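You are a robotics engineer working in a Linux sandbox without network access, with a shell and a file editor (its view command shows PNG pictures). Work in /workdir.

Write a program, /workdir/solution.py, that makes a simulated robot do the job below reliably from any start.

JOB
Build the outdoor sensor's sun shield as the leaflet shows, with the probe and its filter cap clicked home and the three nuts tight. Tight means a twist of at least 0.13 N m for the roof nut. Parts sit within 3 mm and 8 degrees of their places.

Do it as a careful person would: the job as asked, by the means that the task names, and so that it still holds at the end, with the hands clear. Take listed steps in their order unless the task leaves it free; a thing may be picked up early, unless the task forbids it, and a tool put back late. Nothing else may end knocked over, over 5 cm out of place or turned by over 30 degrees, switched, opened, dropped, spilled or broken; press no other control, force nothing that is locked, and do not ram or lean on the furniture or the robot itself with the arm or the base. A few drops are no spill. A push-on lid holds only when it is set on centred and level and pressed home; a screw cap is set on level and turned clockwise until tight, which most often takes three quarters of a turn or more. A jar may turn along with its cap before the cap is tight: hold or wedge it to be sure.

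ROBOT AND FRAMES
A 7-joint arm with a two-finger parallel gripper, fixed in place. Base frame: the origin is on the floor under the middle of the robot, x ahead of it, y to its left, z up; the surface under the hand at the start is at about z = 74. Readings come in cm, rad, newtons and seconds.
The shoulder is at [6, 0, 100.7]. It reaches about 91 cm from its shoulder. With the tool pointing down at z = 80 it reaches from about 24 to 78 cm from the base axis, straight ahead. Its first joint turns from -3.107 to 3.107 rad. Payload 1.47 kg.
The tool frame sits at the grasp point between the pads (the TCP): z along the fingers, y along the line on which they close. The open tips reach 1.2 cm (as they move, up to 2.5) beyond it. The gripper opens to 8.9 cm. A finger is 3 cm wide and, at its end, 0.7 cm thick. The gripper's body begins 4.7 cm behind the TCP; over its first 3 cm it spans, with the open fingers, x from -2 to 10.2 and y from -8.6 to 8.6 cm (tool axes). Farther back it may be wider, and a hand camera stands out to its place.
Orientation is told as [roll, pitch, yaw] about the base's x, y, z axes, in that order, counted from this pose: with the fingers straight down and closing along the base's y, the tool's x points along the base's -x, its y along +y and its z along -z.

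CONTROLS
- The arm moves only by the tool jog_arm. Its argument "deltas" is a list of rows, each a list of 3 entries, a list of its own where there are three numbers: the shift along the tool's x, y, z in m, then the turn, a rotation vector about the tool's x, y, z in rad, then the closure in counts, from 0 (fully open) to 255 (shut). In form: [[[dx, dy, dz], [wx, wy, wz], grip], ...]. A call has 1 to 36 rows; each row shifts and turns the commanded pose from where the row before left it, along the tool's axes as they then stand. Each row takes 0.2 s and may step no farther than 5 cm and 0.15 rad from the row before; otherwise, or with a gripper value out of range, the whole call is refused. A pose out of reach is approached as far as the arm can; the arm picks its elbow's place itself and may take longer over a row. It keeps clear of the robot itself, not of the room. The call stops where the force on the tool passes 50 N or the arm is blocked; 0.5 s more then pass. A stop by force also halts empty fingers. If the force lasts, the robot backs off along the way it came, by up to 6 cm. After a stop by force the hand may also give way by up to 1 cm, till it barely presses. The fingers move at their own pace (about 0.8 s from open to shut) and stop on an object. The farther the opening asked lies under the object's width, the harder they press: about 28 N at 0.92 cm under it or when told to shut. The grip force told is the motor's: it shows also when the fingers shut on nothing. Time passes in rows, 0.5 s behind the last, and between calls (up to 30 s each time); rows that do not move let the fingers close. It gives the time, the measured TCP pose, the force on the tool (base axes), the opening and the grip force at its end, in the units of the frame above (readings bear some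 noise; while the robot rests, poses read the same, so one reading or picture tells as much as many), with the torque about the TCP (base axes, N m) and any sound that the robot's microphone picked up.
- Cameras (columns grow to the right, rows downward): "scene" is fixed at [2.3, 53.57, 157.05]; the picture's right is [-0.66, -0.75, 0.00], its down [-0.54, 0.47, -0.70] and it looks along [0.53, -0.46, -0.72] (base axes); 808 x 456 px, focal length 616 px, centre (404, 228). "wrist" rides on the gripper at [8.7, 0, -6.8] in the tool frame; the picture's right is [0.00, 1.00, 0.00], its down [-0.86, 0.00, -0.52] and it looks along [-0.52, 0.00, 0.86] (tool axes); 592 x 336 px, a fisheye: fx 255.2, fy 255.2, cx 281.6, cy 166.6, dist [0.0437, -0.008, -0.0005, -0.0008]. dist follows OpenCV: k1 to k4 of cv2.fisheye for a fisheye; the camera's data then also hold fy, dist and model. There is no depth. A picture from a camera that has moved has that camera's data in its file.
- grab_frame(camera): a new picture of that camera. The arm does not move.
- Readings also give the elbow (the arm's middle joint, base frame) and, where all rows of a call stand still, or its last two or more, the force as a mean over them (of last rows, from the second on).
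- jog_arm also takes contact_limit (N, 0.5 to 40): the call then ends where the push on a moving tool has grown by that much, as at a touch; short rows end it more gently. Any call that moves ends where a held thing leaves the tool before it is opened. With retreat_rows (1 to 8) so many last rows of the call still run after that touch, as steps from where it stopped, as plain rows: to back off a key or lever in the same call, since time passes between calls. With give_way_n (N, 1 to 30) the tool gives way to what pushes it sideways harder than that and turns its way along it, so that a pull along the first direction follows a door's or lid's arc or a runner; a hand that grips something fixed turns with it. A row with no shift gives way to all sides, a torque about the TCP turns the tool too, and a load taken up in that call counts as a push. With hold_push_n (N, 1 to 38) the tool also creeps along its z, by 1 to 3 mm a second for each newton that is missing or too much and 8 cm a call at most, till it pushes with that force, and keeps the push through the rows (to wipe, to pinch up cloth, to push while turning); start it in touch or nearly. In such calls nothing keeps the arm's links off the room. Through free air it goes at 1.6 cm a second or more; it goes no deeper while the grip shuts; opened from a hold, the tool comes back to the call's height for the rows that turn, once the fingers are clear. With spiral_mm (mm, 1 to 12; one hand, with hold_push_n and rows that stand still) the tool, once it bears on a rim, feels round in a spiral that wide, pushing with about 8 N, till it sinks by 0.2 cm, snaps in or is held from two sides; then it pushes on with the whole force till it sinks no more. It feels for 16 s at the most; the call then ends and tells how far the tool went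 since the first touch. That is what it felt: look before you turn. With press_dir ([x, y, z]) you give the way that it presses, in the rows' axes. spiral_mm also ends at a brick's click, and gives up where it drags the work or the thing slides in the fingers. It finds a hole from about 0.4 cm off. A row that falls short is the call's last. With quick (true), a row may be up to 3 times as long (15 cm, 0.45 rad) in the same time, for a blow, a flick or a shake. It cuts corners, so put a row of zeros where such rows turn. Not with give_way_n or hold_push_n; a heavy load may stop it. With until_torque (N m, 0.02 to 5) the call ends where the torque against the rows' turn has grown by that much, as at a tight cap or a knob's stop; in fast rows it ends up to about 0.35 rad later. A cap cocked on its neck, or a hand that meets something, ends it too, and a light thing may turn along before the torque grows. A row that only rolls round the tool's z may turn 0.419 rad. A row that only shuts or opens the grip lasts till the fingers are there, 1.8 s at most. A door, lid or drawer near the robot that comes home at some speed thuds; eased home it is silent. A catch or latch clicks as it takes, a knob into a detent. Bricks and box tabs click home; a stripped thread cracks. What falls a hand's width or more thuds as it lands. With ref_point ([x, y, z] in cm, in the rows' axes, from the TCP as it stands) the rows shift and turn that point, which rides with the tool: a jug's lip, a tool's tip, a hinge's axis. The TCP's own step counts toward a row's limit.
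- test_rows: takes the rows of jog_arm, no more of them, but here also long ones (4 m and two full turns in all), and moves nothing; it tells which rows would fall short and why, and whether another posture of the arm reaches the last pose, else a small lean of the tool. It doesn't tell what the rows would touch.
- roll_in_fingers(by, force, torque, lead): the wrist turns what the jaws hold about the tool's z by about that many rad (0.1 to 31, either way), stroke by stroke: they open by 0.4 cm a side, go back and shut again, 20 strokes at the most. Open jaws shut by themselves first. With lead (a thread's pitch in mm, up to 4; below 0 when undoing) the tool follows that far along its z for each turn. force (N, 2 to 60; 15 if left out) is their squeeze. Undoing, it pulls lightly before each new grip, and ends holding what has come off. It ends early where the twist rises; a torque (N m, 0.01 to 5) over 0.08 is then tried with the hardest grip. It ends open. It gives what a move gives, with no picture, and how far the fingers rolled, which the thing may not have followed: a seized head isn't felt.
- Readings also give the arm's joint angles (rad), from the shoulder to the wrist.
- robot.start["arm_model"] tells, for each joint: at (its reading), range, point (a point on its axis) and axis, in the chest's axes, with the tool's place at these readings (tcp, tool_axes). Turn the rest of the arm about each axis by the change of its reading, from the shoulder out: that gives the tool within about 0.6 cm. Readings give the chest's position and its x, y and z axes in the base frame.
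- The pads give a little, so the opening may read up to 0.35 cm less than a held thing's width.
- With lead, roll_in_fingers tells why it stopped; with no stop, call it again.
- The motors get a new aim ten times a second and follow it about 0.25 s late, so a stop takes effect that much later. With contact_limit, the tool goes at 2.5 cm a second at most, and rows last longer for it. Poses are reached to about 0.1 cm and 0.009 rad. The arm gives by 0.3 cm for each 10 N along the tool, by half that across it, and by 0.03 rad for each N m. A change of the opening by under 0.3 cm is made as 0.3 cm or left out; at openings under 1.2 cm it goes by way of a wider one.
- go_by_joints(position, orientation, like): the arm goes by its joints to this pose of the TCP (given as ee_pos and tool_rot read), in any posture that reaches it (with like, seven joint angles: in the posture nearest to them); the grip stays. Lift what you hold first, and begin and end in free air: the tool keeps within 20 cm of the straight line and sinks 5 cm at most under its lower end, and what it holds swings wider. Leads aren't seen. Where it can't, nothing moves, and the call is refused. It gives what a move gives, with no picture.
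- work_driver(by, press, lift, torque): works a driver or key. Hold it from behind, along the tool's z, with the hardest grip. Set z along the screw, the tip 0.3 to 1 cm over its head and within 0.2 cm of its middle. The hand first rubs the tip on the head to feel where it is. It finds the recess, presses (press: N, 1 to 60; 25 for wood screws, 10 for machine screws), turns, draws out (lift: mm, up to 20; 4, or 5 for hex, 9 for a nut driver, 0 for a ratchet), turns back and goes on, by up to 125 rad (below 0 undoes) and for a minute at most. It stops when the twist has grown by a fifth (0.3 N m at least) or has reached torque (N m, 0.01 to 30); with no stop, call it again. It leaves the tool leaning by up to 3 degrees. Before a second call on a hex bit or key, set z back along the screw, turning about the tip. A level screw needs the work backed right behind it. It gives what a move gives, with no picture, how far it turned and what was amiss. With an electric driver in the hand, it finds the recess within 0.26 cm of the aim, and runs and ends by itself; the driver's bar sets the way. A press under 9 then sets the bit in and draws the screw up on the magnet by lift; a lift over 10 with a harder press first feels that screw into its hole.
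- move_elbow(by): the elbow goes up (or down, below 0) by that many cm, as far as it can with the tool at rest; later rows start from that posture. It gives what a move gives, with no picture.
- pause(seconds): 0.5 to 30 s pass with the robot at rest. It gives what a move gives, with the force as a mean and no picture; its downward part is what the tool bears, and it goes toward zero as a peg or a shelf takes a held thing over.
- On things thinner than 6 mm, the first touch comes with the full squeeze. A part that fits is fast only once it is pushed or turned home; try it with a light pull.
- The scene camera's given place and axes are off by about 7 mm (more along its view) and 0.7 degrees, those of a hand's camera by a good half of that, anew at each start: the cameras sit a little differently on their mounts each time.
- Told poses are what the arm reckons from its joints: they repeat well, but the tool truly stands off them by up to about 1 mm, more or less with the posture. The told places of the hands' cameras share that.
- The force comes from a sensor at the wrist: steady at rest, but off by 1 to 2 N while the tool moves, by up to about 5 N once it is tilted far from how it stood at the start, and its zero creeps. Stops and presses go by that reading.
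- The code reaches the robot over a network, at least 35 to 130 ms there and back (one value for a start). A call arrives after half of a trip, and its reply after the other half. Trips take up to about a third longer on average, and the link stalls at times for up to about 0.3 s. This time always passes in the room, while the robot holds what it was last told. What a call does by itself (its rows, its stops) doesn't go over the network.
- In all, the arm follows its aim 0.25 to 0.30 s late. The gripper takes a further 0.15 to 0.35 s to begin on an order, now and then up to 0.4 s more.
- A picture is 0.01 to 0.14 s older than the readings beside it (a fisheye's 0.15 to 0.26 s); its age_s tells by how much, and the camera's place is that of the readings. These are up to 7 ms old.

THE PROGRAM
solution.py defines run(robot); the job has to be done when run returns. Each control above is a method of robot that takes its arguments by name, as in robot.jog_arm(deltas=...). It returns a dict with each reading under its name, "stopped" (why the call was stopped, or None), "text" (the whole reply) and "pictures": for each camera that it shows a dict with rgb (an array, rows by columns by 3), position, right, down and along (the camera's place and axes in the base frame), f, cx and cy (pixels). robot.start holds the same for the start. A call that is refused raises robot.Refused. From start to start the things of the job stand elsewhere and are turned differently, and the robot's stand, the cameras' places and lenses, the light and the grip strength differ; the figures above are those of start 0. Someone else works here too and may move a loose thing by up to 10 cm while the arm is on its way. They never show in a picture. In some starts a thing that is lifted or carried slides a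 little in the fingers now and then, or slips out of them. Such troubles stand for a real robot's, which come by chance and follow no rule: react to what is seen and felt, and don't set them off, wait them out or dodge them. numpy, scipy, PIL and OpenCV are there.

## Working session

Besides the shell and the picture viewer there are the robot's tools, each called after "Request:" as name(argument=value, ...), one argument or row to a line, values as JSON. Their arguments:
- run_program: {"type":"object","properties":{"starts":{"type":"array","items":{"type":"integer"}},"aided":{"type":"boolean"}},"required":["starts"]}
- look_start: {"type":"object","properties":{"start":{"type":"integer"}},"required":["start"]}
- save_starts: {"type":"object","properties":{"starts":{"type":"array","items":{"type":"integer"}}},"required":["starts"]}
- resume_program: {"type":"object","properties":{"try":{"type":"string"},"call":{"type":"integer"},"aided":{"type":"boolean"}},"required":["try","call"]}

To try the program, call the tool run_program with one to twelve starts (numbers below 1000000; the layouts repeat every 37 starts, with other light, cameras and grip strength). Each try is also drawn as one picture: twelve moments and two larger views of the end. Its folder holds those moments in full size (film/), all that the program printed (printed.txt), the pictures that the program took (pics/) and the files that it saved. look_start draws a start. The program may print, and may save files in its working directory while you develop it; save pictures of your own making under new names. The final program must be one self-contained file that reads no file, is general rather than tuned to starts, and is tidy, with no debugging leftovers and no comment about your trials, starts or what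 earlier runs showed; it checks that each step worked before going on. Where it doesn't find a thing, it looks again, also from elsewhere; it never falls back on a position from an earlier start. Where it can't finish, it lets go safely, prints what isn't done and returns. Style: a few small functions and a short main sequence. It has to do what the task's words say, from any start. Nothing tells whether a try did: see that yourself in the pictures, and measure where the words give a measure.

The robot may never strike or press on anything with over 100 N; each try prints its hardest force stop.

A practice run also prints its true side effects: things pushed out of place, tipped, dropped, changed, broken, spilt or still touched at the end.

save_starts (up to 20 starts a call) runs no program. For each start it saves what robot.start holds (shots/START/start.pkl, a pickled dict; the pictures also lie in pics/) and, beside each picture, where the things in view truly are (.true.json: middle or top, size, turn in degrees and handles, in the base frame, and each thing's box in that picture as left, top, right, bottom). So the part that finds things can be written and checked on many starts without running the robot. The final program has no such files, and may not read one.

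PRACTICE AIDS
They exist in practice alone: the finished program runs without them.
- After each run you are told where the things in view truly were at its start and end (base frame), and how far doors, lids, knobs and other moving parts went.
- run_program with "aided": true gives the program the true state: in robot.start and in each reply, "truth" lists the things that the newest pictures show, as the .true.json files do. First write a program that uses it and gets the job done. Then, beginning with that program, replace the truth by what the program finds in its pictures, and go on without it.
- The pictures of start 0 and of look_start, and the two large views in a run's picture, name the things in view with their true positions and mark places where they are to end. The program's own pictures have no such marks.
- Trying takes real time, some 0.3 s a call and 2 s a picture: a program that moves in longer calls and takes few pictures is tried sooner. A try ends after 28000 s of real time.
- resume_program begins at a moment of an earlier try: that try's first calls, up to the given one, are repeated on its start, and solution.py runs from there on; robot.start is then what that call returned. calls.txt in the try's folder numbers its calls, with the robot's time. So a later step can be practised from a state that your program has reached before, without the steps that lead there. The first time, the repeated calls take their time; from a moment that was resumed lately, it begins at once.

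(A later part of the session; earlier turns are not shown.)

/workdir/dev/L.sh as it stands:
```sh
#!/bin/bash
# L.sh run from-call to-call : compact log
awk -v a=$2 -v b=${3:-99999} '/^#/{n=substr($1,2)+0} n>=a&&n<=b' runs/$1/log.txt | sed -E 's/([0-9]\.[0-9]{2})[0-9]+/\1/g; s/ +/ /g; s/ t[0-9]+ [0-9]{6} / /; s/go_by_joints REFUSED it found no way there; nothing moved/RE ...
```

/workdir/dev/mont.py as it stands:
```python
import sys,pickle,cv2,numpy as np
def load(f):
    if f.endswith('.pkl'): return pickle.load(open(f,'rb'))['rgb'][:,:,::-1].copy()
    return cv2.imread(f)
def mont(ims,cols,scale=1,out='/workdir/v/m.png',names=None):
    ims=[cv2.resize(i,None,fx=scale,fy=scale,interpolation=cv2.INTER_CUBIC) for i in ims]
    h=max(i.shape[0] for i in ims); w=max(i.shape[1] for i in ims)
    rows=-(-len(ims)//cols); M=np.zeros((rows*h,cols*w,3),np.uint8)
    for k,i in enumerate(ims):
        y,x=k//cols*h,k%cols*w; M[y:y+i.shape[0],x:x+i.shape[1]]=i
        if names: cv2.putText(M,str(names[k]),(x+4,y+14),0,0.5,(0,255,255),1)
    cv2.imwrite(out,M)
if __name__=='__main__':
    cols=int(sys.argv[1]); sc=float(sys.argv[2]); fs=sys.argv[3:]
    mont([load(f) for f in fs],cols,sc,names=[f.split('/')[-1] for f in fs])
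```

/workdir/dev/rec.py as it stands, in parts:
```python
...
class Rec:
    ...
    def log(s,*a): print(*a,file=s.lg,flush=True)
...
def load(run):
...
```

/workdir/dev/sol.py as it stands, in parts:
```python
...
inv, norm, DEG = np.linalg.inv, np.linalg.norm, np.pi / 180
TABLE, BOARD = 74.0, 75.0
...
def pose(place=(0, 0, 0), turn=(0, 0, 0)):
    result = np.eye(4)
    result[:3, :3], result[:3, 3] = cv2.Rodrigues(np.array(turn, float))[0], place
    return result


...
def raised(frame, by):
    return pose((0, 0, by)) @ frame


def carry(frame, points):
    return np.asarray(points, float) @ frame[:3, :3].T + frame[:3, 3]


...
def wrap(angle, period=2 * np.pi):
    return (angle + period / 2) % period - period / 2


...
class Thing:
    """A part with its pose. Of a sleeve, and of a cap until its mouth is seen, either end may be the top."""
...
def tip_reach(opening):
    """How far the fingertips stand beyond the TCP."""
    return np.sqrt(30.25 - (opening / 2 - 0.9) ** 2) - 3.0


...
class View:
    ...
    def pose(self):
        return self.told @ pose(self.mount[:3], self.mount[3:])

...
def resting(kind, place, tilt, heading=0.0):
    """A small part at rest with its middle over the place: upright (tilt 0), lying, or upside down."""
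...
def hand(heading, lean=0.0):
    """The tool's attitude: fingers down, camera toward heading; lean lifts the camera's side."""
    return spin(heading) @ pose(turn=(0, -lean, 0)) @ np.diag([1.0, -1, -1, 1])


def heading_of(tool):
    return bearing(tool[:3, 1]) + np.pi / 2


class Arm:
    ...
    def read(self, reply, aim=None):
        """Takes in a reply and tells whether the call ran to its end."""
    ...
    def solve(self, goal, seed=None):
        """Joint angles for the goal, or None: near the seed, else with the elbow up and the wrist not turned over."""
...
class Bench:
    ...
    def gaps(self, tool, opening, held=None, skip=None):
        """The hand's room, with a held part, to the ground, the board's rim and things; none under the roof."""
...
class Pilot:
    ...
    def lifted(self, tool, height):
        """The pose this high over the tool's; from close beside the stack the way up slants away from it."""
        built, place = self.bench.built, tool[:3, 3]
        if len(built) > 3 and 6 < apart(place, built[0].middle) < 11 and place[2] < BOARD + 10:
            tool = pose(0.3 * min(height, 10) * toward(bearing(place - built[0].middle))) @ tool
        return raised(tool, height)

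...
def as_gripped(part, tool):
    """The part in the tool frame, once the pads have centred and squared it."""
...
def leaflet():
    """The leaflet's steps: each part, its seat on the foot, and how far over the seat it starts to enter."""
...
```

Request:
run_program(
  starts=[1,2,4,8,9,10,5,11,12,19,23,36],
  aided=true,
)

```text
start 1: the program ran to its end; ended at 683 s after 314 calls; force stops 0; side effects: shield nut1 is still touched; picture: runs/025_start1/film.png
truly, at the start (base frame, cm): shield foot middle [55.7, -4.1, 82.9], turned -90.0 degrees; louvre ring middle [52.6, 15.9, 76.2], turned -76.0 degrees; louvre ring middle [52.6, 29.6, 76.2], turned -122.0 degrees; louvre ring middle [66.1, 15.9, 76.2], turned -49.0 degrees; louvre ring middle [52.7, -24.1, 76.2], turned -99.0 degrees; louvre ring middle [52.7, -37.8, 76.2], turned -63.0 degrees; louvre ring middle [66.1, 29.6, 76.2], turned -138.0 degrees; shut louvre middle [66.2, -37.8, 76.2], turned -70.0 degrees; roof sleeve middle [49.1, 5.9, 75.9], turned -90.0 degrees; roof sleeve middle [54.1, 5.9, 75.9], turned -90.0 degrees; roof sleeve middle [59.1, 5.9, 75.9], turned -90.0 degrees; shield roof middle [66.2, -24.1, 76.2], turned -107.0 degrees; sensor probe middle [65.7, -14.1, 78.3], turned -90.0 degrees; filter cap middle [68.0, -2.8, 75.8], turned -5.0 degrees; roof nut middle [49.2, -14.1, 76.1], turned -90.0 degrees; roof nut middle [54.2, -14.1, 76.1], turned -90.0 degrees
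truly, at the end (base frame, cm): shield foot middle [55.7, -4.1, 82.9], turned -90.0 degrees; louvre ring middle [52.6, 15.9, 76.2], turned -76.0 degrees; louvre ring middle [52.6, 29.6, 76.2], turned -122.0 degrees; louvre ring middle [66.1, 15.9, 76.2], turned -49.0 degrees; louvre ring middle [52.7, -24.1, 76.2], turned -99.0 degrees; louvre ring middle [52.7, -37.8, 76.2], turned -63.0 degrees; louvre ring middle [66.1, 29.6, 76.2], turned -138.0 degrees; shut louvre middle [66.2, -37.8, 76.2], turned -70.0 degrees; roof sleeve middle [65.7, 1.8, 75.6], turned -58.0 degrees; roof sleeve middle [65.7, 6.1, 75.6], turned 57.0 degrees; roof sleeve middle [59.8, 9.9, 75.6], turned -85.0 degrees; shield roof middle [66.2, -24.1, 76.2], turned -107.0 degrees; sensor probe middle [65.7, -14.1, 78.3], turned -90.0 degrees; filter cap middle [68.0, -2.8, 75.8], turned -5.0 degrees; roof nut middle [60.4, -9.0, 75.9], turned -35.0 degrees; roof nut middle [47.7, 2.7, 94.8], turned -130.0 degrees
TimeoutError: wall clock guard

start 2: the program ran to its end; ended at 601 s after 293 calls; force stops 0; side effects: shield nut2 is still touched; picture: runs/025_start2/film.png
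truly, at the start (base frame, cm): shield foot middle [57.0, -10.0, 82.9], turned -90.0 degrees; louvre ring middle [54.0, 10.0, 76.2], turned -76.0 degrees; louvre ring middle [54.0, 23.7, 76.2], turned -122.0 degrees; louvre ring middle [67.5, 10.0, 76.2], turned -49.0 degrees; louvre ring middle [54.0, -30.0, 76.2], turned -99.0 degrees; louvre ring middle [54.0, -43.7, 76.2], turned -63.0 degrees; louvre ring middle [67.5, 23.7, 76.2], turned -138.0 degrees; shut louvre middle [67.5, -43.7, 76.2], turned -70.0 degrees; roof sleeve middle [50.5, 0.0, 75.9], turned -90.0 degrees; roof sleeve middle [55.5, 0.0, 75.9], turned -90.0 degrees; roof sleeve middle [60.5, 0.0, 75.9], turned -90.0 degrees; shield roof middle [67.5, -30.0, 76.2], turned -107.0 degrees; sensor probe middle [67.0, -20.0, 78.3], turned -90.0 degrees; filter cap middle [70.6, -14.6, 75.8], turned 2.0 degrees; roof nut middle [46.2, -20.4, 75.1], turned 177.0 degrees; roof nut middle [55.5, -20.0, 76.1], turned -90.0 degrees
truly, at the end (base frame, cm): shield foot middle [57.0, -10.0, 82.9], turned -90.0 degrees; louvre ring middle [54.0, 10.0, 76.2], turned -76.0 degrees; louvre ring middle [54.0, 23.7, 76.2], turned -122.0 degrees; louvre ring middle [67.5, 10.0, 76.2], turned -49.0 degrees; louvre ring middle [54.0, -30.0, 76.2], turned -99.0 degrees; louvre ring middle [54.0, -43.7, 76.2], turned -63.0 degrees; louvre ring middle [67.5, 23.7, 76.2], turned -138.0 degrees; shut louvre middle [67.5, -43.7, 76.2], turned -70.0 degrees; roof sleeve middle [61.4, -22.1, 75.6], turned -3.0 degrees; roof sleeve middle [65.4, -0.2, 75.6], turned 60.0 degrees; roof sleeve middle [82.7, 17.6, 74.6], turned 164.0 degrees; shield roof middle [67.5, -30.0, 76.2], turned -107.0 degrees; sensor probe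 middle [67.0, -20.0, 78.3], turned -90.0 degrees; filter cap middle [70.6, -14.6, 75.8], turned 2.0 degrees; roof nut middle [50.0, -11.0, 75.9], turned -84.0 degrees; roof nut middle [52.8, -3.9, 75.9], turned 37.0 degrees
sol.GiveUp: there is no place to put the nut down

start 4: the program ran to its end; ended at 691 s after 310 calls; force stops 0; side effects: shield nut0 is still touched; picture: runs/025_start4/film.png
truly, at the start (base frame, cm): shield foot middle [57.0, -10.0, 82.9], turned -90.0 degrees; louvre ring middle [54.0, 10.0, 76.2], turned -76.0 degrees; louvre ring middle [54.0, 23.7, 76.2], turned -122.0 degrees; louvre ring middle [67.5, 10.0, 76.2], turned -49.0 degrees; louvre ring middle [54.0, -30.0, 76.2], turned -99.0 degrees; louvre ring middle [54.0, -43.7, 76.2], turned -63.0 degrees; louvre ring middle [67.5, 23.7, 76.2], turned -138.0 degrees; shut louvre middle [67.5, -43.7, 76.2], turned -70.0 degrees; roof sleeve middle [50.5, 0.0, 75.9], turned -90.0 degrees; roof sleeve middle [48.2, -15.5, 75.9], turned 67.0 degrees; roof sleeve middle [60.5, 0.0, 75.9], turned -90.0 degrees; shield roof middle [67.5, -30.0, 76.2], turned -107.0 degrees; sensor probe middle [67.0, -20.0, 78.3], turned -90.0 degrees; filter cap middle [71.6, -10.6, 75.8], turned 71.0 degrees; roof nut middle [46.2, -5.6, 75.1], turned -102.0 degrees; roof nut middle [55.5, -20.0, 76.1], turned -90.0 degrees
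truly, at the end (base frame, cm): shield foot middle [57.0, -10.0, 82.9], turned -90.0 degrees; louvre ring middle [54.0, 10.0, 76.2], turned -76.0 degrees; louvre ring middle [54.0, 23.7, 76.2], turned -122.0 degrees; louvre ring middle [67.5, 10.0, 76.2], turned -49.0 degrees; louvre ring middle [54.0, -30.0, 76.2], turned -99.0 degrees; louvre ring middle [54.0, -43.7, 76.2], turned -63.0 degrees; louvre ring middle [67.5, 23.7, 76.2], turned -138.0 degrees; roof sleeve middle [65.2, 0.0, 75.6], turned 65.0 degrees; roof sleeve middle [61.1, -22.2, 75.6], turned -180.0 degrees; roof sleeve middle [63.6, -12.0, 75.6], turned -46.0 degrees; shield roof middle [67.5, -30.0, 76.2], turned -107.0 degrees; sensor probe middle [67.0, -20.0, 78.3], turned -90.0 degrees; filter cap middle [71.6, -10.6, 75.8], turned 71.0 degrees; roof nut middle [56.6, -2.8, 77.3], turned 144.0 degrees; roof nut middle [61.1, 4.6, 75.9], turned -114.0 degrees; roof nut middle [62.4, -5.6, 75.9], turned -112.0 degrees
TimeoutError: wall clock guard

start 8: the program ran to its end; ended at 718 s after 320 calls; force stops 1, the hardest at 50 N; side effects: shield sleeve1 is still touched; picture: runs/025_start8/film.png
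truly, at the start (base frame, cm): shield foot middle [56.8, -11.3, 82.9], turned -90.0 degrees; louvre ring middle [53.7, 8.7, 76.2], turned -76.0 degrees; louvre ring middle [53.6, 22.4, 76.2], turned -122.0 degrees; louvre ring middle [67.2, 8.7, 76.2], turned -49.0 degrees; louvre ring middle [53.9, -31.3, 76.2], turned -99.0 degrees; louvre ring middle [54.0, -45.0, 76.2], turned -63.0 degrees; louvre ring middle [67.1, 22.4, 76.2], turned -138.0 degrees; shut louvre middle [67.5, -44.9, 76.2], turned -70.0 degrees; roof sleeve middle [46.0, -1.5, 74.9], turned 123.0 degrees; roof sleeve middle [55.2, -1.3, 75.9], turned -90.0 degrees; roof sleeve middle [76.8, 15.9, 75.9], turned 158.0 degrees; shield roof middle [67.4, -31.2, 76.2], turned -107.0 degrees; sensor probe middle [66.8, -21.3, 78.3], turned -90.0 degrees; filter cap middle [71.1, -17.6, 75.8], turned -13.0 degrees; roof nut middle [50.3, -21.3, 76.1], turned -90.0 degrees; roof nut middle [55.3, -21.3, 76.1], turned -90.0 degrees
truly, at the end (base frame, cm): shield foot middle [56.8, -11.6, 82.9], turned -89.0 degrees; louvre ring middle [53.7, 8.7, 76.2], turned -76.0 degrees; louvre ring middle [53.6, 22.4, 76.2], turned -122.0 degrees; louvre ring middle [67.2, 8.7, 76.2], turned -49.0 degrees; louvre ring middle [53.9, -31.3, 76.2], turned -99.0 degrees; louvre ring middle [54.0, -45.0, 76.2], turned -63.0 degrees; louvre ring middle [67.1, 22.4, 76.2], turned -138.0 degrees; shut louvre middle [67.5, -44.9, 76.2], turned -70.0 degrees; roof sleeve middle [64.7, -1.2, 75.6], turned -87.0 degrees; roof sleeve middle [60.6, -23.2, 104.8], turned -89.0 degrees; roof sleeve middle [74.8, 9.9, 75.9], turned 159.0 degrees; shield roof middle [67.4, -31.2, 76.2], turned -107.0 degrees; sensor probe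 middle [66.8, -21.3, 78.3], turned -90.0 degrees; filter cap middle [71.2, -17.2, 75.8], turned 82.0 degrees; roof nut middle [51.4, -16.7, 75.9], turned 16.0 degrees; roof nut middle [50.2, -10.1, 75.9], turned 42.0 degrees
TimeoutError: wall clock guard

start 9: the program ran to its end; ended at 689 s after 316 calls; force stops 0; side effects: none; picture: runs/025_start9/film.png
truly, at the start (base frame, cm): shield foot middle [57.0, -10.0, 82.9], turned -90.0 degrees; louvre ring middle [54.0, 10.0, 76.2], turned -76.0 degrees; louvre ring middle [54.0, 23.7, 76.2], turned -122.0 degrees; louvre ring middle [67.5, 10.0, 76.2], turned -49.0 degrees; louvre ring middle [54.0, -30.0, 76.2], turned -99.0 degrees; louvre ring middle [54.0, -43.7, 76.2], turned -63.0 degrees; louvre ring middle [74.8, 25.7, 76.2], turned 83.0 degrees; shut louvre middle [67.5, -43.7, 76.2], turned -70.0 degrees; roof sleeve middle [50.5, 0.0, 75.9], turned -90.0 degrees; roof sleeve middle [55.5, 0.0, 75.9], turned -90.0 degrees; roof sleeve middle [60.5, 0.0, 75.9], turned -90.0 degrees; shield roof middle [67.5, -30.0, 76.2], turned -107.0 degrees; sensor probe middle [67.0, -20.0, 78.3], turned -90.0 degrees; filter cap middle [67.0, 0.0, 76.1], turned -90.0 degrees; roof nut middle [46.1, -7.2, 75.1], turned 156.0 degrees; roof nut middle [55.5, -20.0, 76.1], turned -90.0 degrees
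truly, at the end (base frame, cm): shield foot middle [57.0, -10.0, 82.9], turned -90.0 degrees; louvre ring middle [54.0, 10.0, 76.2], turned -76.0 degrees; louvre ring middle [54.0, 23.7, 76.2], turned -122.0 degrees; louvre ring middle [67.5, 10.0, 76.2], turned -49.0 degrees; louvre ring middle [54.0, -30.0, 76.2], turned -99.0 degrees; louvre ring middle [54.0, -43.7, 76.2], turned -63.0 degrees; louvre ring middle [74.8, 25.7, 76.2], turned 83.0 degrees; shut louvre middle [67.5, -43.7, 76.2], turned -70.0 degrees; roof sleeve middle [63.2, 20.0, 75.6], turned 177.0 degrees; roof sleeve middle [61.1, 4.2, 75.6], turned -122.0 degrees; roof sleeve middle [61.3, -22.0, 75.6], turned 177.0 degrees; shield roof middle [67.5, -30.0, 76.2], turned -107.0 degrees; sensor probe middle [67.0, -20.0, 78.3], turned -90.0 degrees; filter cap middle [67.0, 0.0, 76.1], turned -90.0 degrees; roof nut middle [37.0, -7.4, 75.0], turned 91.0 degrees; roof nut middle [63.9, -11.3, 75.9], turned -58.0 degrees
TimeoutError: wall clock guard

start 10: the program ran to its end; ended at 691 s after 329 calls; force stops 0; side effects: shield nut0 is still touched; picture: runs/025_start10/film.png
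truly, at the start (base frame, cm): shield foot middle [57.0, -10.0, 82.9], turned -90.0 degrees; louvre ring middle [54.0, 10.0, 76.2], turned -76.0 degrees; louvre ring middle [54.0, 23.7, 76.2], turned -122.0 degrees; louvre ring middle [67.5, 10.0, 76.2], turned -49.0 degrees; louvre ring middle [54.0, -30.0, 76.2], turned -99.0 degrees; louvre ring middle [54.0, -43.7, 76.2], turned -63.0 degrees; louvre ring middle [67.5, 23.7, 76.2], turned -138.0 degrees; shut louvre middle [67.5, -43.7, 76.2], turned -70.0 degrees; roof sleeve middle [50.5, 0.0, 75.9], turned -90.0 degrees; roof sleeve middle [55.5, 0.0, 75.9], turned -90.0 degrees; roof sleeve middle [60.5, 0.0, 75.9], turned -90.0 degrees; shield roof middle [67.5, -30.0, 76.2], turned -107.0 degrees; sensor probe middle [67.0, -20.0, 78.3], turned -90.0 degrees; filter cap middle [65.0, -15.4, 75.8], turned -93.0 degrees; roof nut middle [46.1, -18.2, 75.1], turned -2.0 degrees; roof nut middle [55.5, -20.0, 76.1], turned -90.0 degrees
truly, at the end (base frame, cm): shield foot middle [57.0, -10.0, 82.9], turned -90.0 degrees; louvre ring middle [54.0, 10.1, 76.2], turned -76.0 degrees; louvre ring middle [54.0, 23.7, 76.2], turned -122.0 degrees; louvre ring middle [67.5, 10.0, 76.2], turned -49.0 degrees; louvre ring middle [54.0, -30.0, 76.2], turned -99.0 degrees; louvre ring middle [54.0, -43.7, 76.2], turned -63.0 degrees; louvre ring middle [67.5, 23.7, 76.2], turned -138.0 degrees; shut louvre middle [67.5, -43.7, 76.2], turned -70.0 degrees; roof sleeve middle [60.9, 15.9, 75.6], turned 1.0 degrees; roof sleeve middle [65.1, 0.2, 75.6], turned -120.0 degrees; roof sleeve middle [61.3, -15.2, 75.6], turned -22.0 degrees; shield roof middle [67.5, -30.0, 76.2], turned -107.0 degrees; sensor probe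 middle [67.0, -20.0, 78.3], turned -90.0 degrees; filter cap middle [64.9, -15.4, 75.8], turned -179.0 degrees; roof nut middle [60.9, 3.5, 77.8], turned -86.0 degrees; roof nut middle [52.0, -4.4, 75.9], turned -53.0 degrees
TimeoutError: wall clock guard

start 5: the program ran to its end; ended at 206 s after 145 calls; force stops 0; side effects: none; picture: runs/025_start5/film.png
truly, at the start (base frame, cm): shield foot middle [60.7, -3.1, 82.9], turned -89.0 degrees; louvre ring middle [57.5, 16.8, 76.2], turned -75.0 degrees; louvre ring middle [57.4, 30.5, 76.2], turned -121.0 degrees; louvre ring middle [71.0, 17.0, 76.2], turned -48.0 degrees; louvre ring middle [57.9, -23.2, 76.2], turned -98.0 degrees; louvre ring middle [58.0, -36.9, 76.2], turned -62.0 degrees; louvre ring middle [70.9, 30.7, 76.2], turned -137.0 degrees; shut louvre middle [80.3, -39.9, 76.2], turned 40.0 degrees; roof sleeve middle [54.1, 6.8, 75.9], turned -89.0 degrees; roof sleeve middle [51.9, 2.0, 75.9], turned -140.0 degrees; roof sleeve middle [64.1, 6.9, 75.9], turned -89.0 degrees; shield roof middle [71.4, -23.0, 76.2], turned -106.0 degrees; sensor probe middle [70.8, -13.0, 78.3], turned -89.0 degrees; filter cap middle [77.0, -2.4, 75.8], turned -88.0 degrees; roof nut middle [54.3, -13.2, 76.1], turned -89.0 degrees; roof nut middle [59.3, -13.1, 76.1], turned -89.0 degrees
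truly, at the end (base frame, cm): shield foot middle [60.7, -3.1, 82.9], turned -89.0 degrees; louvre ring middle [64.4, 8.5, 76.5], turned -141.0 degrees; louvre ring middle [57.4, 30.5, 76.2], turned -121.0 degrees; louvre ring middle [71.0, 16.9, 76.2], turned -49.0 degrees; louvre ring middle [57.9, -23.2, 76.2], turned -98.0 degrees; louvre ring middle [51.0, 30.6, 76.8], turned 14.0 degrees; louvre ring middle [72.8, -0.4, 76.9], turned -154.0 degrees; shut louvre middle [52.0, -15.2, 76.8], turned 83.0 degrees; roof sleeve middle [54.1, 6.8, 75.9], turned -89.0 degrees; roof sleeve middle [51.9, 2.0, 75.9], turned -140.0 degrees; roof sleeve middle [64.1, 6.9, 75.9], turned -90.0 degrees; shield roof middle [49.3, -18.1, 77.4], turned -50.0 degrees; sensor probe middle [70.8, -13.0, 78.3], turned -89.0 degrees; filter cap middle [77.4, -2.4, 75.8], turned 5.0 degrees; roof nut middle [59.7, -11.5, 76.0], turned 5.0 degrees; sun shield board middle [66.7, -3.1, 75.1], turned -89.0 degrees
<run_path>.Done

start 11: the program ran to its end; ended at 206 s after 127 calls; force stops 0; side effects: none; picture: runs/025_start11/film.png
truly, at the start (base frame, cm): shield foot middle [60.9, -9.7, 82.9], turned -91.0 degrees; louvre ring middle [58.1, 10.4, 76.2], turned -77.0 degrees; louvre ring middle [58.3, 24.1, 76.2], turned -123.0 degrees; louvre ring middle [71.6, 10.2, 76.2], turned -50.0 degrees; louvre ring middle [57.7, -29.6, 76.2], turned -100.0 degrees; louvre ring middle [57.5, -43.3, 76.2], turned -64.0 degrees; louvre ring middle [71.8, 23.9, 76.2], turned -139.0 degrees; shut louvre middle [71.0, -43.5, 76.2], turned -71.0 degrees; roof sleeve middle [54.5, 0.4, 75.9], turned -91.0 degrees; roof sleeve middle [59.5, 0.3, 75.9], turned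 -91.0 degrees; roof sleeve middle [64.5, 0.3, 75.9], turned -91.0 degrees; shield roof middle [71.2, -29.8, 76.2], turned -108.0 degrees; sensor probe middle [70.8, -19.8, 78.3], turned -91.0 degrees; filter cap middle [73.9, -8.5, 75.8], turned 110.0 degrees; roof nut middle [54.3, -19.6, 76.1], turned -91.0 degrees; roof nut middle [59.3, -19.7, 76.1], turned -91.0 degrees
truly, at the end (base frame, cm): shield foot middle [60.9, -9.7, 82.9], turned -91.0 degrees; louvre ring middle [58.1, 10.4, 76.2], turned -77.0 degrees; louvre ring middle [58.3, 24.1, 76.2], turned -123.0 degrees; louvre ring middle [47.3, -37.2, 75.8], turned -66.0 degrees; louvre ring middle [57.6, -26.6, 76.2], turned -101.0 degrees; louvre ring middle [62.7, 1.3, 76.7], turned -41.0 degrees; louvre ring middle [71.8, 23.9, 76.2], turned -139.0 degrees; shut louvre middle [70.9, -43.5, 76.2], turned -72.0 degrees; roof sleeve middle [54.5, 0.4, 75.9], turned -91.0 degrees; roof sleeve middle [64.5, 0.3, 75.9], turned -90.0 degrees; shield roof middle [57.3, -20.4, 77.8], turned -58.0 degrees; sensor probe middle [70.8, -19.8, 78.3], turned -91.0 degrees; filter cap middle [73.9, -8.5, 75.8], turned 110.0 degrees; roof nut middle [64.6, -18.8, 76.0], turned -62.0 degrees; sun shield board middle [66.9, -9.7, 75.1], turned -91.0 degrees; purple t-shirt middle [60.4, -69.1, 78.6], its own corners (two of the hem, then the upper outer ends) [[70.2, -73.4, 74.2], [67.0, -71.5, 74.1], [70.0, -65.2, 77.1], [70.0, -66.5, 74.4]], the middle of its top edge [54.5, -67.0, 81.9], 12% lying open
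<run_path>.Done

start 12: the program ran to its end; ended at 245 s after 150 calls; force stops 0; side effects: none; picture: runs/025_start12/film.png
truly, at the start (base frame, cm): shield foot middle [61.3, -10.2, 82.9], turned -89.0 degrees; louvre ring middle [58.0, 9.7, 76.2], turned -75.0 degrees; louvre ring middle [57.8, 23.4, 76.2], turned -121.0 degrees; louvre ring middle [71.5, 9.9, 76.2], turned -48.0 degrees; louvre ring middle [58.6, -30.3, 76.2], turned -98.0 degrees; louvre ring middle [58.9, -44.0, 76.2], turned -62.0 degrees; louvre ring middle [79.0, 26.3, 76.2], turned -18.0 degrees; shut louvre middle [72.4, -43.8, 76.2], turned -69.0 degrees; roof sleeve middle [54.7, -0.3, 75.9], turned -89.0 degrees; roof sleeve middle [59.7, -0.3, 75.9], turned -89.0 degrees; roof sleeve middle [64.7, -0.2, 75.9], turned -89.0 degrees; shield roof middle [72.1, -30.1, 76.2], turned -106.0 degrees; sensor probe middle [71.5, -20.1, 78.3], turned -89.0 degrees; filter cap middle [74.8, -6.7, 75.8], turned 142.0 degrees; roof nut middle [55.0, -20.3, 76.1], turned -89.0 degrees; roof nut middle [60.0, -20.3, 76.1], turned -89.0 degrees
truly, at the end (base frame, cm): shield foot middle [61.3, -10.2, 82.9], turned -89.0 degrees; louvre ring middle [58.0, 9.7, 76.2], turned -75.0 degrees; louvre ring middle [57.8, 23.4, 76.2], turned -121.0 degrees; louvre ring middle [60.7, 13.6, 77.7], turned -5.0 degrees; louvre ring middle [57.4, 3.2, 78.2], turned -27.0 degrees; louvre ring middle [58.9, -44.0, 76.2], turned -62.0 degrees; louvre ring middle [39.1, -15.0, 75.2], turned -60.0 degrees; shut louvre middle [46.0, 17.4, 75.6], turned -18.0 degrees; roof sleeve middle [64.7, -0.2, 75.9], turned -89.0 degrees; shield roof middle [51.4, -21.9, 76.7], turned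 -86.0 degrees; sensor probe middle [71.5, -20.1, 78.3], turned -89.0 degrees; filter cap middle [74.8, -6.7, 75.8], turned 142.0 degrees; roof nut middle [60.0, -20.3, 76.1], turned -89.0 degrees; roof nut middle [65.0, -20.2, 76.1], turned -89.0 degrees; sun shield board middle [67.3, -10.1, 75.1], turned -89.0 degrees
<run_path>.Done

start 19: the program ran to its end; ended at 255 s after 152 calls; force stops 0; side effects: none; picture: runs/025_start19/film.png
truly, at the start (base frame, cm): shield foot middle [62.0, -15.0, 82.9], turned -90.0 degrees; louvre ring middle [59.0, 5.0, 76.2], turned -76.0 degrees; louvre ring middle [59.0, 18.7, 76.2], turned -122.0 degrees; louvre ring middle [72.5, 5.0, 76.2], turned -49.0 degrees; louvre ring middle [59.0, -35.0, 76.2], turned -99.0 degrees; louvre ring middle [59.0, -48.7, 76.2], turned -63.0 degrees; louvre ring middle [72.5, 18.7, 76.2], turned -138.0 degrees; shut louvre middle [72.5, -48.7, 76.2], turned -70.0 degrees; roof sleeve middle [55.5, -5.0, 75.9], turned -90.0 degrees; roof sleeve middle [60.5, -5.0, 75.9], turned -90.0 degrees; roof sleeve middle [65.5, -5.0, 75.9], turned -90.0 degrees; shield roof middle [72.5, -35.0, 76.2], turned -107.0 degrees; sensor probe middle [72.0, -25.0, 78.3], turned -90.0 degrees; filter cap middle [71.6, -20.5, 75.8], turned 64.0 degrees; roof nut middle [55.5, -25.0, 76.1], turned -90.0 degrees; roof nut middle [51.1, -23.9, 75.1], turned -6.0 degrees
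truly, at the end (base frame, cm): shield foot middle [62.0, -15.0, 82.9], turned -90.0 degrees; louvre ring middle [59.0, 5.0, 76.2], turned -77.0 degrees; louvre ring middle [59.0, 18.7, 76.2], turned -122.0 degrees; louvre ring middle [46.5, -17.1, 75.2], turned -40.0 degrees; louvre ring middle [61.5, -27.3, 77.7], turned -53.0 degrees; louvre ring middle [65.3, -3.1, 77.0], turned -29.0 degrees; louvre ring middle [72.5, 18.7, 76.2], turned -138.0 degrees; shut louvre middle [66.8, -0.7, 78.3], turned -43.0 degrees; roof sleeve middle [55.5, -5.0, 75.9], turned -90.0 degrees; roof sleeve middle [60.5, -5.0, 75.9], turned -90.0 degrees; shield roof middle [50.9, 8.3, 76.5], turned -74.0 degrees; sensor probe middle [72.0, -25.0, 78.3], turned -90.0 degrees; filter cap middle [71.6, -20.5, 75.8], turned 64.0 degrees; roof nut middle [55.5, -25.0, 76.1], turned -90.0 degrees; roof nut middle [51.1, -23.9, 75.1], turned -6.0 degrees; sun shield board middle [68.0, -15.0, 75.1], turned -90.0 degrees
<run_path>.Done

start 23: the program ran to its end; ended at 245 s after 154 calls; force stops 0; side effects: none; picture: runs/025_start23/film.png
truly, at the start (base frame, cm): shield foot middle [57.0, 0.0, 82.9], turned -90.0 degrees; louvre ring middle [54.0, 20.0, 76.2], turned -76.0 degrees; louvre ring middle [54.0, 33.7, 76.2], turned -122.0 degrees; louvre ring middle [67.5, 20.0, 76.2], turned -49.0 degrees; louvre ring middle [54.0, -20.0, 76.2], turned -99.0 degrees; louvre ring middle [54.0, -33.7, 76.2], turned -63.0 degrees; louvre ring middle [67.5, 33.7, 76.2], turned -138.0 degrees; shut louvre middle [74.4, -36.1, 76.2], turned 179.0 degrees; roof sleeve middle [50.5, 10.0, 75.9], turned -90.0 degrees; roof sleeve middle [55.5, 10.0, 75.9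], turned -90.0 degrees; roof sleeve middle [60.5, 10.0, 75.9], turned -90.0 degrees; shield roof middle [67.5, -20.0, 76.2], turned -107.0 degrees; sensor probe middle [67.0, -10.0, 78.3], turned -90.0 degrees; filter cap middle [73.8, 4.3, 75.8], turned 64.0 degrees; roof nut middle [46.0, -9.9, 75.1], turned -30.0 degrees; roof nut middle [55.5, -10.0, 76.1], turned -90.0 degrees
truly, at the end (base frame, cm): shield foot middle [57.0, 0.0, 82.9], turned -90.0 degrees; louvre ring middle [45.6, 18.5, 75.9], turned -127.0 degrees; louvre ring middle [55.0, -40.7, 76.7], turned 174.0 degrees; louvre ring middle [67.5, 20.0, 76.2], turned -49.0 degrees; louvre ring middle [39.8, -19.1, 75.2], turned -56.0 degrees; louvre ring middle [54.0, -33.7, 76.2], turned -63.0 degrees; louvre ring middle [67.5, 33.7, 76.2], turned -138.0 degrees; shut louvre middle [56.8, -11.6, 77.2], turned -170.0 degrees; roof sleeve middle [60.5, 10.0, 75.9], turned -90.0 degrees; shield roof middle [53.8, 11.7, 77.2], turned -24.0 degrees; sensor probe middle [67.0, -10.0, 78.3], turned -90.0 degrees; filter cap middle [73.8, 4.3, 75.8], turned 64.0 degrees; roof nut middle [46.0, -9.9, 75.1], turned -30.0 degrees; roof nut middle [60.9, -9.6, 76.2], turned -93.0 degrees; sun shield board middle [63.0, 0.0, 75.1], turned -90.0 degrees; sun shield leaflet middle [90.0, 0.0, 87.3], turned -90.0 degrees
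<run_path>.Done

start 36: the program ran to its end; ended at 236 s after 141 calls; force stops 0; side effects: none; picture: runs/025_start36/film.png
truly, at the start (base frame, cm): shield foot middle [62.0, -5.0, 82.9], turned -90.0 degrees; louvre ring middle [59.0, 15.0, 76.2], turned -76.0 degrees; louvre ring middle [59.0, 28.7, 76.2], turned -122.0 degrees; louvre ring middle [72.5, 15.0, 76.2], turned -49.0 degrees; louvre ring middle [59.0, -25.0, 76.2], turned -99.0 degrees; louvre ring middle [59.0, -38.7, 76.2], turned -63.0 degrees; louvre ring middle [72.5, 28.7, 76.2], turned -138.0 degrees; shut louvre middle [72.5, -38.7, 76.2], turned -70.0 degrees; roof sleeve middle [55.5, 5.0, 75.9], turned -90.0 degrees; roof sleeve middle [51.1, -5.8, 74.9], turned -116.0 degrees; roof sleeve middle [65.5, 5.0, 75.9], turned -90.0 degrees; shield roof middle [72.5, -25.0, 76.2], turned -107.0 degrees; sensor probe middle [72.0, -15.0, 78.3], turned -90.0 degrees; filter cap middle [77.7, -15.3, 75.8], turned -95.0 degrees; roof nut middle [55.5, -15.0, 76.1], turned -90.0 degrees; roof nut middle [60.5, -15.0, 76.1], turned -90.0 degrees
truly, at the end (base frame, cm): shield foot middle [62.0, -5.0, 82.9], turned -90.0 degrees; louvre ring middle [59.0, 15.0, 76.2], turned -76.0 degrees; louvre ring middle [49.5, -23.6, 75.8], turned -180.0 degrees; louvre ring middle [72.5, 15.0, 76.2], turned -49.0 degrees; louvre ring middle [55.8, 16.1, 77.3], turned -11.0 degrees; louvre ring middle [59.7, 19.8, 78.1], turned -21.0 degrees; louvre ring middle [72.5, 28.7, 76.2], turned -138.0 degrees; shut louvre middle [64.5, -15.3, 76.9], turned -69.0 degrees; roof sleeve middle [55.5, 5.0, 75.9], turned -90.0 degrees; roof sleeve middle [51.1, -5.8, 74.9],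 turned -116.0 degrees; shield roof middle [62.3, 6.9, 77.4], turned -17.0 degrees; sensor probe middle [72.0, -15.0, 78.3], turned -90.0 degrees; filter cap middle [77.7, -15.3, 75.8], turned -95.0 degrees; roof nut middle [56.4, -13.6, 75.9], turned -105.0 degrees; sun shield board middle [68.0, -5.0, 75.1], turned -90.0 degrees; sun shield leaflet middle [95.0, -5.0, 87.3], turned -90.0 degrees
<run_path>.Done
```

```bash
cd /workdir; for s in 1 2 4 8 9 10; do echo "--- $s"; awk '/X laid/{f=1} f' runs/025_start$s/log.txt | grep -E '   X|> grasp|force|Error|GiveUp' | cut -c1-150 | sed 's/^ *//' | tr '\n' '|' | cut -c1-1100; echo; done
```

```text
--- 1
X laid [('sleeve', 6.5, True), ('sleeve', 7.6, True), ('sleeve', 6.3, True), ('nut', 6.8, True), ('nut', 7.7, True), ('nut', 7.7, True)]|X tow sleeve|> grasp 15.21 4 True 191.78|> grasp 14.71 4 True 191.36|X picked False 1.8|X tow sleeve|> grasp 14.64 4 True 25.37|> grasp 14.26 4 True 25.75|X picked False 1.85|X tow sleeve|> grasp 9.97 2 True -60.4|> grasp 14.73 4 True 82.69|> grasp 14.3 4 True 82.24|X picked False 0.92|X tow nut|> grasp 14.14 4 False 137.68|> grasp 13.68 4 False 137.3|X picked False 2.24|robot.log('   X tow',kind); direct=job.pick(kind); robot.log('   X picked',direct,arm.opening); truths(job,robot,[kind],arm.pose[:3,3],6); job.put|if time.time()>s.end: raise TimeoutError('wall clock guard')|TimeoutError: wall clock guard|

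--- 2
X laid [('sleeve', 7.6, True), ('sleeve', 6.3, True), ('sleeve', 6.3, True), ('nut', 7.2, True), ('nut', 7.2, True), ('nut', 7.3, True)]|X tow sleeve|> grasp 14.75 4 True 240.34|> grasp 14.75 4 True 242.05|X picked False 1.8|X it slipped out of the fingers|X tow sleeve|> grasp 2.17 0 True 63.42|> grasp 2.61 0 True 61.14|X picked True 1.15|X tow sleeve|> grasp 14.79 4 True -59.34|> grasp 14.95 4 True -59.38|X picked False 1.84|X tow nut|> grasp 14.05 4 False 11.1|> grasp 13.62 4 False 10.3|X picked False 2.23|X there is no place to put the nut down|robot.log('   X tow',kind); direct=job.pick(kind); robot.log('   X picked',direct,arm.opening); truths(job,robot,[kind],arm.pose[:3,3],6); job.put|sol.GiveUp: there is no place to put the nut down|sol.GiveUp: there is no place to put the nut down|

--- 4
X laid [('sleeve', 7.5, True), ('sleeve', 6.9, True), ('sleeve', 7.7, True), ('nut', 7.0, True), ('nut', 7.0, True), ('nut', 6.9, True)]|X tow sleeve|> grasp 14.94 4 True 150.29|> grasp 14.45 4 True 150.28|X picked False 1.89|#209 jog follow<put_down t473 123410 [65.38, 0.39, 78.41] F [0.0, 0.2, -0.5] w 1.89 stopped in row 4: the force on the tool changed by as much as was |X tow sleeve|> grasp 14.21 4 True -6.21|> grasp 13.71 4 True -6.24|X it slipped out of the fingers|X tow sleeve|> grasp 8.15 2 True 36.2|> grasp 7.64 2 True 35.19|X picked False 1.15|X tow nut|> grasp 14.28 4 False -87.67|> grasp 13.85 4 False -87.67|X picked False 2.24|#285 jog follow<put_down t633 124252 [61.16, 4.12, 78.54] F [0.4, 0.1, 0.1] w 2.24 stopped in row 4: the force on the tool changed by as much as was a|X tow nut|> grasp 14.19 4 False 91.53|> grasp 13.78 4 False 91.0|robot.log('   X tow',kind); direct=job.pick(kind); robot.log('   X picked',direct,arm.opening); truths(job,robot,[kind],arm.pose[:3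,3],6); job.put|if time.time()>s.end: raise TimeoutError('wall clock guard')|TimeoutError: wall clock gua

--- 8
X laid [('sleeve', 6.9, True), ('sleeve', 7.4, True), ('sleeve', 27.9, False), ('nut', 6.9, True), ('nut', 7.4, True), ('nut', 6.7, True), ('nut', |X tow sleeve|> grasp 14.58 4 True 104.2|> grasp 14.17 4 True 104.21|#216 jog follow<grip t482 123412 [54.94, -2.8, 78.55] F [-1.0, 2.8, 8.4] w 0.0 stopped in row 1: the force on the tool passed its limit at 50 N (the  |X the fingers did not close on it|X tow sleeve|> grasp 16.78 4 True 105.95|> grasp 16.36 4 True 105.71|X the fingers did not close on it|X tow sleeve|> grasp 19.33 4 True 104.37|> grasp 18.85 4 True 104.75|X the fingers did not close on it|X tow sleeve|> grasp 21.74 4 True 100.3|> grasp 21.49 4 True 100.72|X picked False 1.16|X tow sleeve|> grasp 8.64 2 True 78.93|> grasp 8.23 2 True 78.84|X picked False 1.16|robot.log('   X tow',kind); direct=job.pick(kind); robot.log('   X picked',direct,arm.opening); truths(job,robot,[kind],arm.pose[:3,3],6); job.put|if time.time()>s.end: raise TimeoutError('wall clock guard')|TimeoutError: wall clock guard|

--- 9
X laid [('sleeve', 6.4, True), ('sleeve', 6.9, True), ('sleeve', 6.4, True), ('nut', 6.9, True), ('nut', 20.3, True), ('nut', 6.8, True)]|X tow sleeve|> grasp 15.28 4 True 184.42|> grasp 14.93 4 True 183.73|X the fingers did not close on it|X tow sleeve|> grasp 17.25 4 True 165.02|> grasp 16.15 4 True 149.17|> grasp 15.57 4 True 149.32|X picked False 1.73|X tow sleeve|> grasp 14.92 4 True 111.16|> grasp 14.35 4 True 110.96|X picked False 1.81|X tow sleeve|> grasp 14.58 4 True 51.08|> grasp 14.32 4 True 50.03|X picked False 1.77|X tow nut|robot.log('   X tow',kind); direct=job.pick(kind); robot.log('   X picked',direct,arm.opening); truths(job,robot,[kind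],arm.pose[:3,3],6); job.put|if time.time()>s.end: raise TimeoutError('wall clock guard')|TimeoutError: wall clock guard|

--- 10
X laid [('sleeve', 6.9, True), ('sleeve', 6.4, True), ('sleeve', 7.7, True), ('nut', 15.2, True), ('nut', 7.0, True), ('nut', 7.4, True)]|X tow sleeve|> grasp 14.51 4 True 12.63|> grasp 14.63 4 True 13.21|X picked False 1.85|X tow sleeve|> grasp 14.19 4 True 70.69|> grasp 13.75 4 True 70.49|X the fingers did not close on it|X tow sleeve|> grasp 8.53 2 True 262.26|> grasp 8.22 2 True 261.63|X picked False 1.15|X tow sleeve|> grasp 16.34 4 True -86.07|> grasp 16.24 4 True -70.52|> grasp 15.59 4 True -70.64|X the fingers did not close on it|X tow sleeve|> grasp 19.25 4 True -82.08|> grasp 18.96 4 True -81.41|X the fingers did not close on it|X tow sleeve|X the fingers cannot get at it|X tow nut|> grasp 14.08 4 False 250.04|> grasp 13.56 4 False 249.71|X picked False 2.2|robot.log('   X tow',kind); direct=job.pick(kind); robot.log('   X picked',direct,arm.opening); truths(job,robot,[kind],arm.pose[:3,3],6); job.put|if time.time()>s.end: raise TimeoutError('wall clock guard')|TimeoutError: wall clock guard|
```

```bash
cd /workdir; dev/L.sh 025_start8 209 218 | cut -c1-170; dev/L.sh 025_start2 283 293 | cut -c1-170;  cat > dev/t62.py <<'E'
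from h import *
for run in ('025_start1','025_start2','025_start4','025_start8','025_start9','025_start10'):
    R=load(run); L=open('/workdir/runs/%s/log.txt'%run).read().split('\n'); on=False; truth=None
    for i,l in enumerate(L):
        on|='X laid' in l
        if on and l.startswith('#') and 'follow<grip' in l and 'creep<pick' in L[i-1]:
            n=int(l.split()[0][1:]); o=R[n-1][2]; T=pose(o['ee_pos'],Rotation.from_euler('xyz',o['tool_rot']).as_rotvec())@hand(np.pi)
            tr=[R[m][2]['truth'] for m in range(n-1,0,-1) if R[m][0]=='grab_frame'][0]
            u=min((t for t in tr if 'sleeve' in t['name'] or 'nut' in t['name']),key=lambda t:norm(T[:3,3]-t['centre']))
            c=carry(inv(T),np.array(u['centre'])); low=carry(T,(1.5,0,tip_reach(1.2)))[2]-BOARD
            print(run[4:],n,u['name'][5:],'lean %.0f'%(np.arcsin(T[2,0])/DEG),'mid x %.2f y %.2f depth %.2f'%(c[0],c[1],tip_reach(1.5)-c[2]),'low %.2f'%low,'yaw-head %.0f'%(wrap((u['yaw'])*DEG-heading_of(T),np.pi)/DEG),'open %.1f ->'%o['width'],R[n][2]['width'],R[n][2]['ft_force'],[R[m][2]['width'] for m in (n+1,n+2) if 'width' in R[m][2]])
E
cd dev; python3 t62.py
```

```text
 > refit sleeve [54.95 -4.29 75.6 ] 0.5 1.0
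 > grasp 14.17 4 True 104.21
#210 jog follow<pick<tow_virtual [54.61,-2.99,78.86] F [-0.1,0.2,-1.0] w 3.59 
#211 jog follow<creep<pick [54.6,-3.01,78.55] F [-0.3,0.0,-1.1] w 3.59 
#212 jog follow<creep<pick [54.67,-2.98,78.19] F [0.0,0.0,-1.0] w 3.59 
#213 jog follow<creep<pick [54.67,-2.96,77.98] F [0.0,0.0,-1.1] w 3.59 
#214 jog follow<creep<pick [54.52,-2.96,77.98] F [-0.2,0.2,-1.0] w 3.59 
#215 jog follow<creep<pick [54.66,-2.93,77.97] F [-0.1,0.3,-1.4] w 3.59 
#216 jog follow<grip [54.94,-2.8,78.55] F [-1.0,2.8,8.4] w 0.0 STOP 1: the force on the tool passed its limit at 50 N (the 
#217 jog follow<grip [54.7,-2.95,77.95] F [-0.5,0.1,-1.0] w 3.65 
#218 jog follow<pick [54.66,-2.98,81.96] F [-0.1,0.0,-1.1] w 3.65 
 X the fingers did not close on it
 X tow sleeve
 > refit nut [64.02 -8.89 75.99] 0.21 0.92
 > grasp 13.62 4 False 10.3
#284 jog follow<pick<tow_virtual [65.66,-8.59,78.96] F [-0.1,-0.2,-0.2] w 4.1 
#285 jog follow<creep<pick [65.67,-8.59,78.51] F [0.0,0.0,0.1] w 4.1 
#286 jog follow<creep<pick [65.59,-8.55,78.25] F [-0.8,-0.1,0.1] w 4.1 
#287 jog follow<creep<pick [65.63,-8.62,78.07] F [-0.3,-0.2,0.2] w 4.1 
#288 jog follow<creep<pick [65.71,-8.62,78.06] F [-0.5,-0.3,-0.1] w 4.1 
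#289 jog follow<creep<pick [65.6,-8.59,77.95] F [-0.3,0.0,0.2] w 4.1 
#290 jog follow<grip [65.62,-8.59,77.97] F [-0.1,0.0,0.7] w 2.23 
#291 jog follow<pick [65.61,-8.6,79.49] F [-0.5,-0.1,-0.1] w 2.23 
#292 jog follow<pick [65.55,-8.58,81.96] F [-0.5,0.0,-0.1] w 2.23 
 > held False 0.38 [-0.08 -0.01 -0. ] 0.0 0.39 [-0.08 -0. -0.01] 0.0
 X picked False 2.23
 T []
 > detour True
 > detour False
 > detour True
 > detour False
 > detour True
 > detour False
 X there is no place to put the nut down
 > detour True
 > detour False
 > detour True
 > detour False
 > detour True
 > detour False
Traceback (most recent call last):
sol.GiveUp: there is no place to put the nut down

During handling of the above exception,another exception occurred:

Traceback (most recent call last):
sol.GiveUp: there is no place to put the nut down

start1 211 sleeve lean -18 mid x -1.02 y -0.01 depth -0.36 low 0.18 yaw-head -3 open 3.5 -> 1.8 [0.0, -0.4, 0.3] [1.8, 1.8]
start1 239 sleeve lean -18 mid x -0.79 y 0.09 depth -0.32 low 0.21 yaw-head 3 open 3.4 -> 1.85 [0.3, 0.5, 0.3] [1.85, 1.85]
start1 276 sleeve lean -18 mid x 0.04 y 0.00 depth -0.12 low 0.27 yaw-head -53 open 2.6 -> 0.92 [1.1, -0.1, 6.2] [0.92, 0.92]
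start1 310 nut lean -24 mid x -0.13 y -0.10 depth 0.17 low 0.09 yaw-head 87 open 4.3 -> 2.24 [0.1, 0.1, 3.5] [2.24, 2.24]
start2 210 sleeve lean -18 mid x -0.85 y 0.26 depth -0.33 low 0.20 yaw-head -3 open 3.5 -> 1.8 [0.4, -0.3, -0.8] [1.8, 1.8]
start2 232 sleeve lean -30 mid x 1.16 y -0.04 depth 0.32 low 0.16 yaw-head 90 open 2.8 -> 1.15 [0.0, 0.6, 0.4] [1.15, 1.15]
start2 259 sleeve lean -18 mid x -0.82 y 0.13 depth -0.25 low 0.14 yaw-head -6 open 3.5 -> 1.84 [0.3, -0.3, -0.6] [1.84, 1.84]
start2 290 sleeve lean -24 mid x 2.16 y -8.28 depth 0.86 low 0.06 yaw-head 50 open 4.1 -> 2.23 [-0.1, 0.0, 0.7] [2.23, 2.23]
start4 201 sleeve lean -18 mid x -0.58 y -0.08 depth -0.20 low 0.15 yaw-head 14 open 3.7 -> 1.89 [0.8, 0.0, 0.9] [1.89, 1.89]
start4 228 sleeve lean -18 mid x -0.54 y 0.01 depth -0.11 low 0.09 yaw-head -24 open 3.7 -> 1.89 [1.1, 0.0, 1.6] [0.0, 0.0]
start4 248 sleeve lean 58 mid x -1.27 y 0.01 depth 0.49 low 2.69 yaw-head -90 open 2.8 -> 1.15 [0.2, 0.3, -0.9] [1.15, 1.15]
start4 277 nut lean -24 mid x -0.09 y 0.10 depth 0.16 low 0.11 yaw-head 8 open 4.3 -> 2.24 [0.7, -0.8, 1.2] [2.24, 2.24]Traceback (most recent call last):
  File "/workdir/dev/t62.py", line 11, in <module>
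    print(run[4:],n,u['name'][5:],'lean %.0f'%(np.arcsin(T[2,0])/DEG),'mid x %.2f y %.2f depth %.2f'%(c[0],c[1],tip_reach(1.5)-c[2]),'low %.2f'%low,'yaw-head %.0f'%(wrap((u['yaw'])*DEG-heading_of(T),np.pi)/DEG),'open %.1f ->'%o['width'],R[n][2]['width'],R[n][2]['ft_force'],[R[m][2]['width'] for m in (n+1,n+2) if 'width' in R[m][2]])
                                                                                                                                                                                                                                                                                                                                     ~^^^
IndexError: list index out of range
```

```bash
cd /workdir/dev; sed -i 's/if on and l.startswith/if on and "TimeoutError" not in "".join(L[i:i+16]) and l.startswith/; s/for run in (.*):/for run in ("025_start8","025_start9","025_start10"):/' t62.py; python3 t62.py; cat > t63.py <<'E'
from h import *
import sol
# start 2: why no way out with the nut
R=load('025_start2'); job=pickle.load(open('/workdir/data/024_start11_647.pkl','rb'))[0]
arm,b,pilot=job.arm,job.bench,job.pilot
foot=Thing('foot',pose((57,-10,BOARD))); b.built=[foot]+[Thing(k,foot.pose@s) for k,s,_ in leaflet()[:13]]; b.loose=[]; b.fixed=[]; b.frame=pose((63,-10,BOARD))
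arm.held=None; arm.read(R[292][2]); print(arm.joints)
p=resting('nut',(64.02,-8.89,BOARD),np.pi/2,1.0); p.pose=raised(p.pose,4); arm.held=as_gripped(p,arm.pose)
j=arm.joints
for h in (0,3,6,10,15,21,27):
    T=pilot.lifted(arm.aim,h); j=arm.solve(T,j); print(h,j,np.array(b.gaps(T,arm.opening,arm.held)),norm(T[:3, 3] - 24.7 * T[:3, 2] - arm.points[1]))
    if j is None: break
E
python3 t63.py
```

```text
start8 216 sleeve lean -18 mid x -0.51 y 0.02 depth -0.16 low 0.13 yaw-head 50 open 3.6 -> 0.0 [-1.0, 2.8, 8.4] [3.65, 3.65]
start8 238 sleeve lean -24 mid x -0.02 y 0.04 depth -0.17 low 0.14 yaw-head 60 open 3.6 -> 0.0 [-0.8, 0.4, 5.4] [3.48, 3.48]
start8 260 sleeve lean -18 mid x -0.83 y 0.10 depth -0.30 low 0.18 yaw-head 74 open 3.5 -> 0.0 [-1.2, -0.6, 6.6] [3.19, 3.19]
start8 279 sleeve lean -18 mid x -0.81 y 0.11 depth -0.25 low 0.14 yaw-head -88 open 2.8 -> 1.16 [-0.2, -0.4, -0.9] [1.16, 1.16]
start8 313 sleeve lean 58 mid x -1.30 y 0.20 depth 0.51 low 2.70 yaw-head 90 open 2.7 -> 1.16 [-1.3, 1.6, 5.1] [1.16, 1.16]
start9 221 sleeve lean -18 mid x -0.86 y -0.10 depth -0.25 low 0.12 yaw-head -24 open 3.7 -> 0.0 [-0.3, -0.7, 5.0] [3.69, 3.69]
start9 247 sleeve lean -18 mid x -1.26 y -0.07 depth -0.42 low 0.15 yaw-head -3 open 3.7 -> 1.73 [-0.1, 0.0, 0.5] [1.73, 1.73]
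start9 274 sleeve lean -18 mid x -0.95 y -0.01 depth -0.34 low 0.17 yaw-head -3 open 3.4 -> 1.81 [0.0, -0.3, 0.0] [1.81, 1.81]
start9 302 sleeve lean -18 mid x -0.91 y -0.13 depth -0.39 low 0.23 yaw-head -2 open 3.5 -> 1.77 [0.1, 0.2, 1.0] [1.77, 1.77]
start10 200 sleeve lean -18 mid x -0.71 y -0.05 depth -0.14 low 0.07 yaw-head -3 open 3.5 -> 1.85 [0.7, -0.1, -0.3] [1.85, 1.85]
start10 228 sleeve lean -18 mid x 0.08 y 0.03 depth -0.09 low 0.26 yaw-head -50 open 3.6 -> 0.0 [0.5, 0.3, 9.0] [3.6, 3.6]
start10 247 sleeve lean 58 mid x -1.31 y 0.00 depth 0.38 low 2.78 yaw-head 88 open 2.8 -> 1.15 [0.5, -0.8, -0.3] [1.15, 1.15]
start10 282 sleeve lean -18 mid x -0.90 y -0.06 depth -0.24 low 0.10 yaw-head 28 open 3.8 -> 0.0 [-0.3, -0.5, 4.2] [3.67, 3.67]
start10 300 sleeve lean -18 mid x -1.10 y -0.06 depth -0.44 low 0.22 yaw-head 56 open 2.7 -> 0.0 [0.6, -1.4, 3.8] [2.67, 2.67]
start10 323 nut lean -18 mid x -0.83 y -0.10 depth -0.03 low 0.23 yaw-head -88 open 4.3 -> 2.2 [0.4, 0.6, 3.0] [2.2, 2.2]
[-0.077  1.035 -0.047  0.864 -0.073  1.646 -0.279]
0 [-0.076  1.036 -0.047  0.862 -0.073  1.648 -0.28 ] [ 4.     7.386 -0.215] 69.89863844466143
3 [-0.076  1.112 -0.048  0.639 -0.071  1.794 -0.289] [ 7.    10.226  0.699] 70.99213519420468
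6 None [10.    12.459  1.045] 72.20503349799768
```

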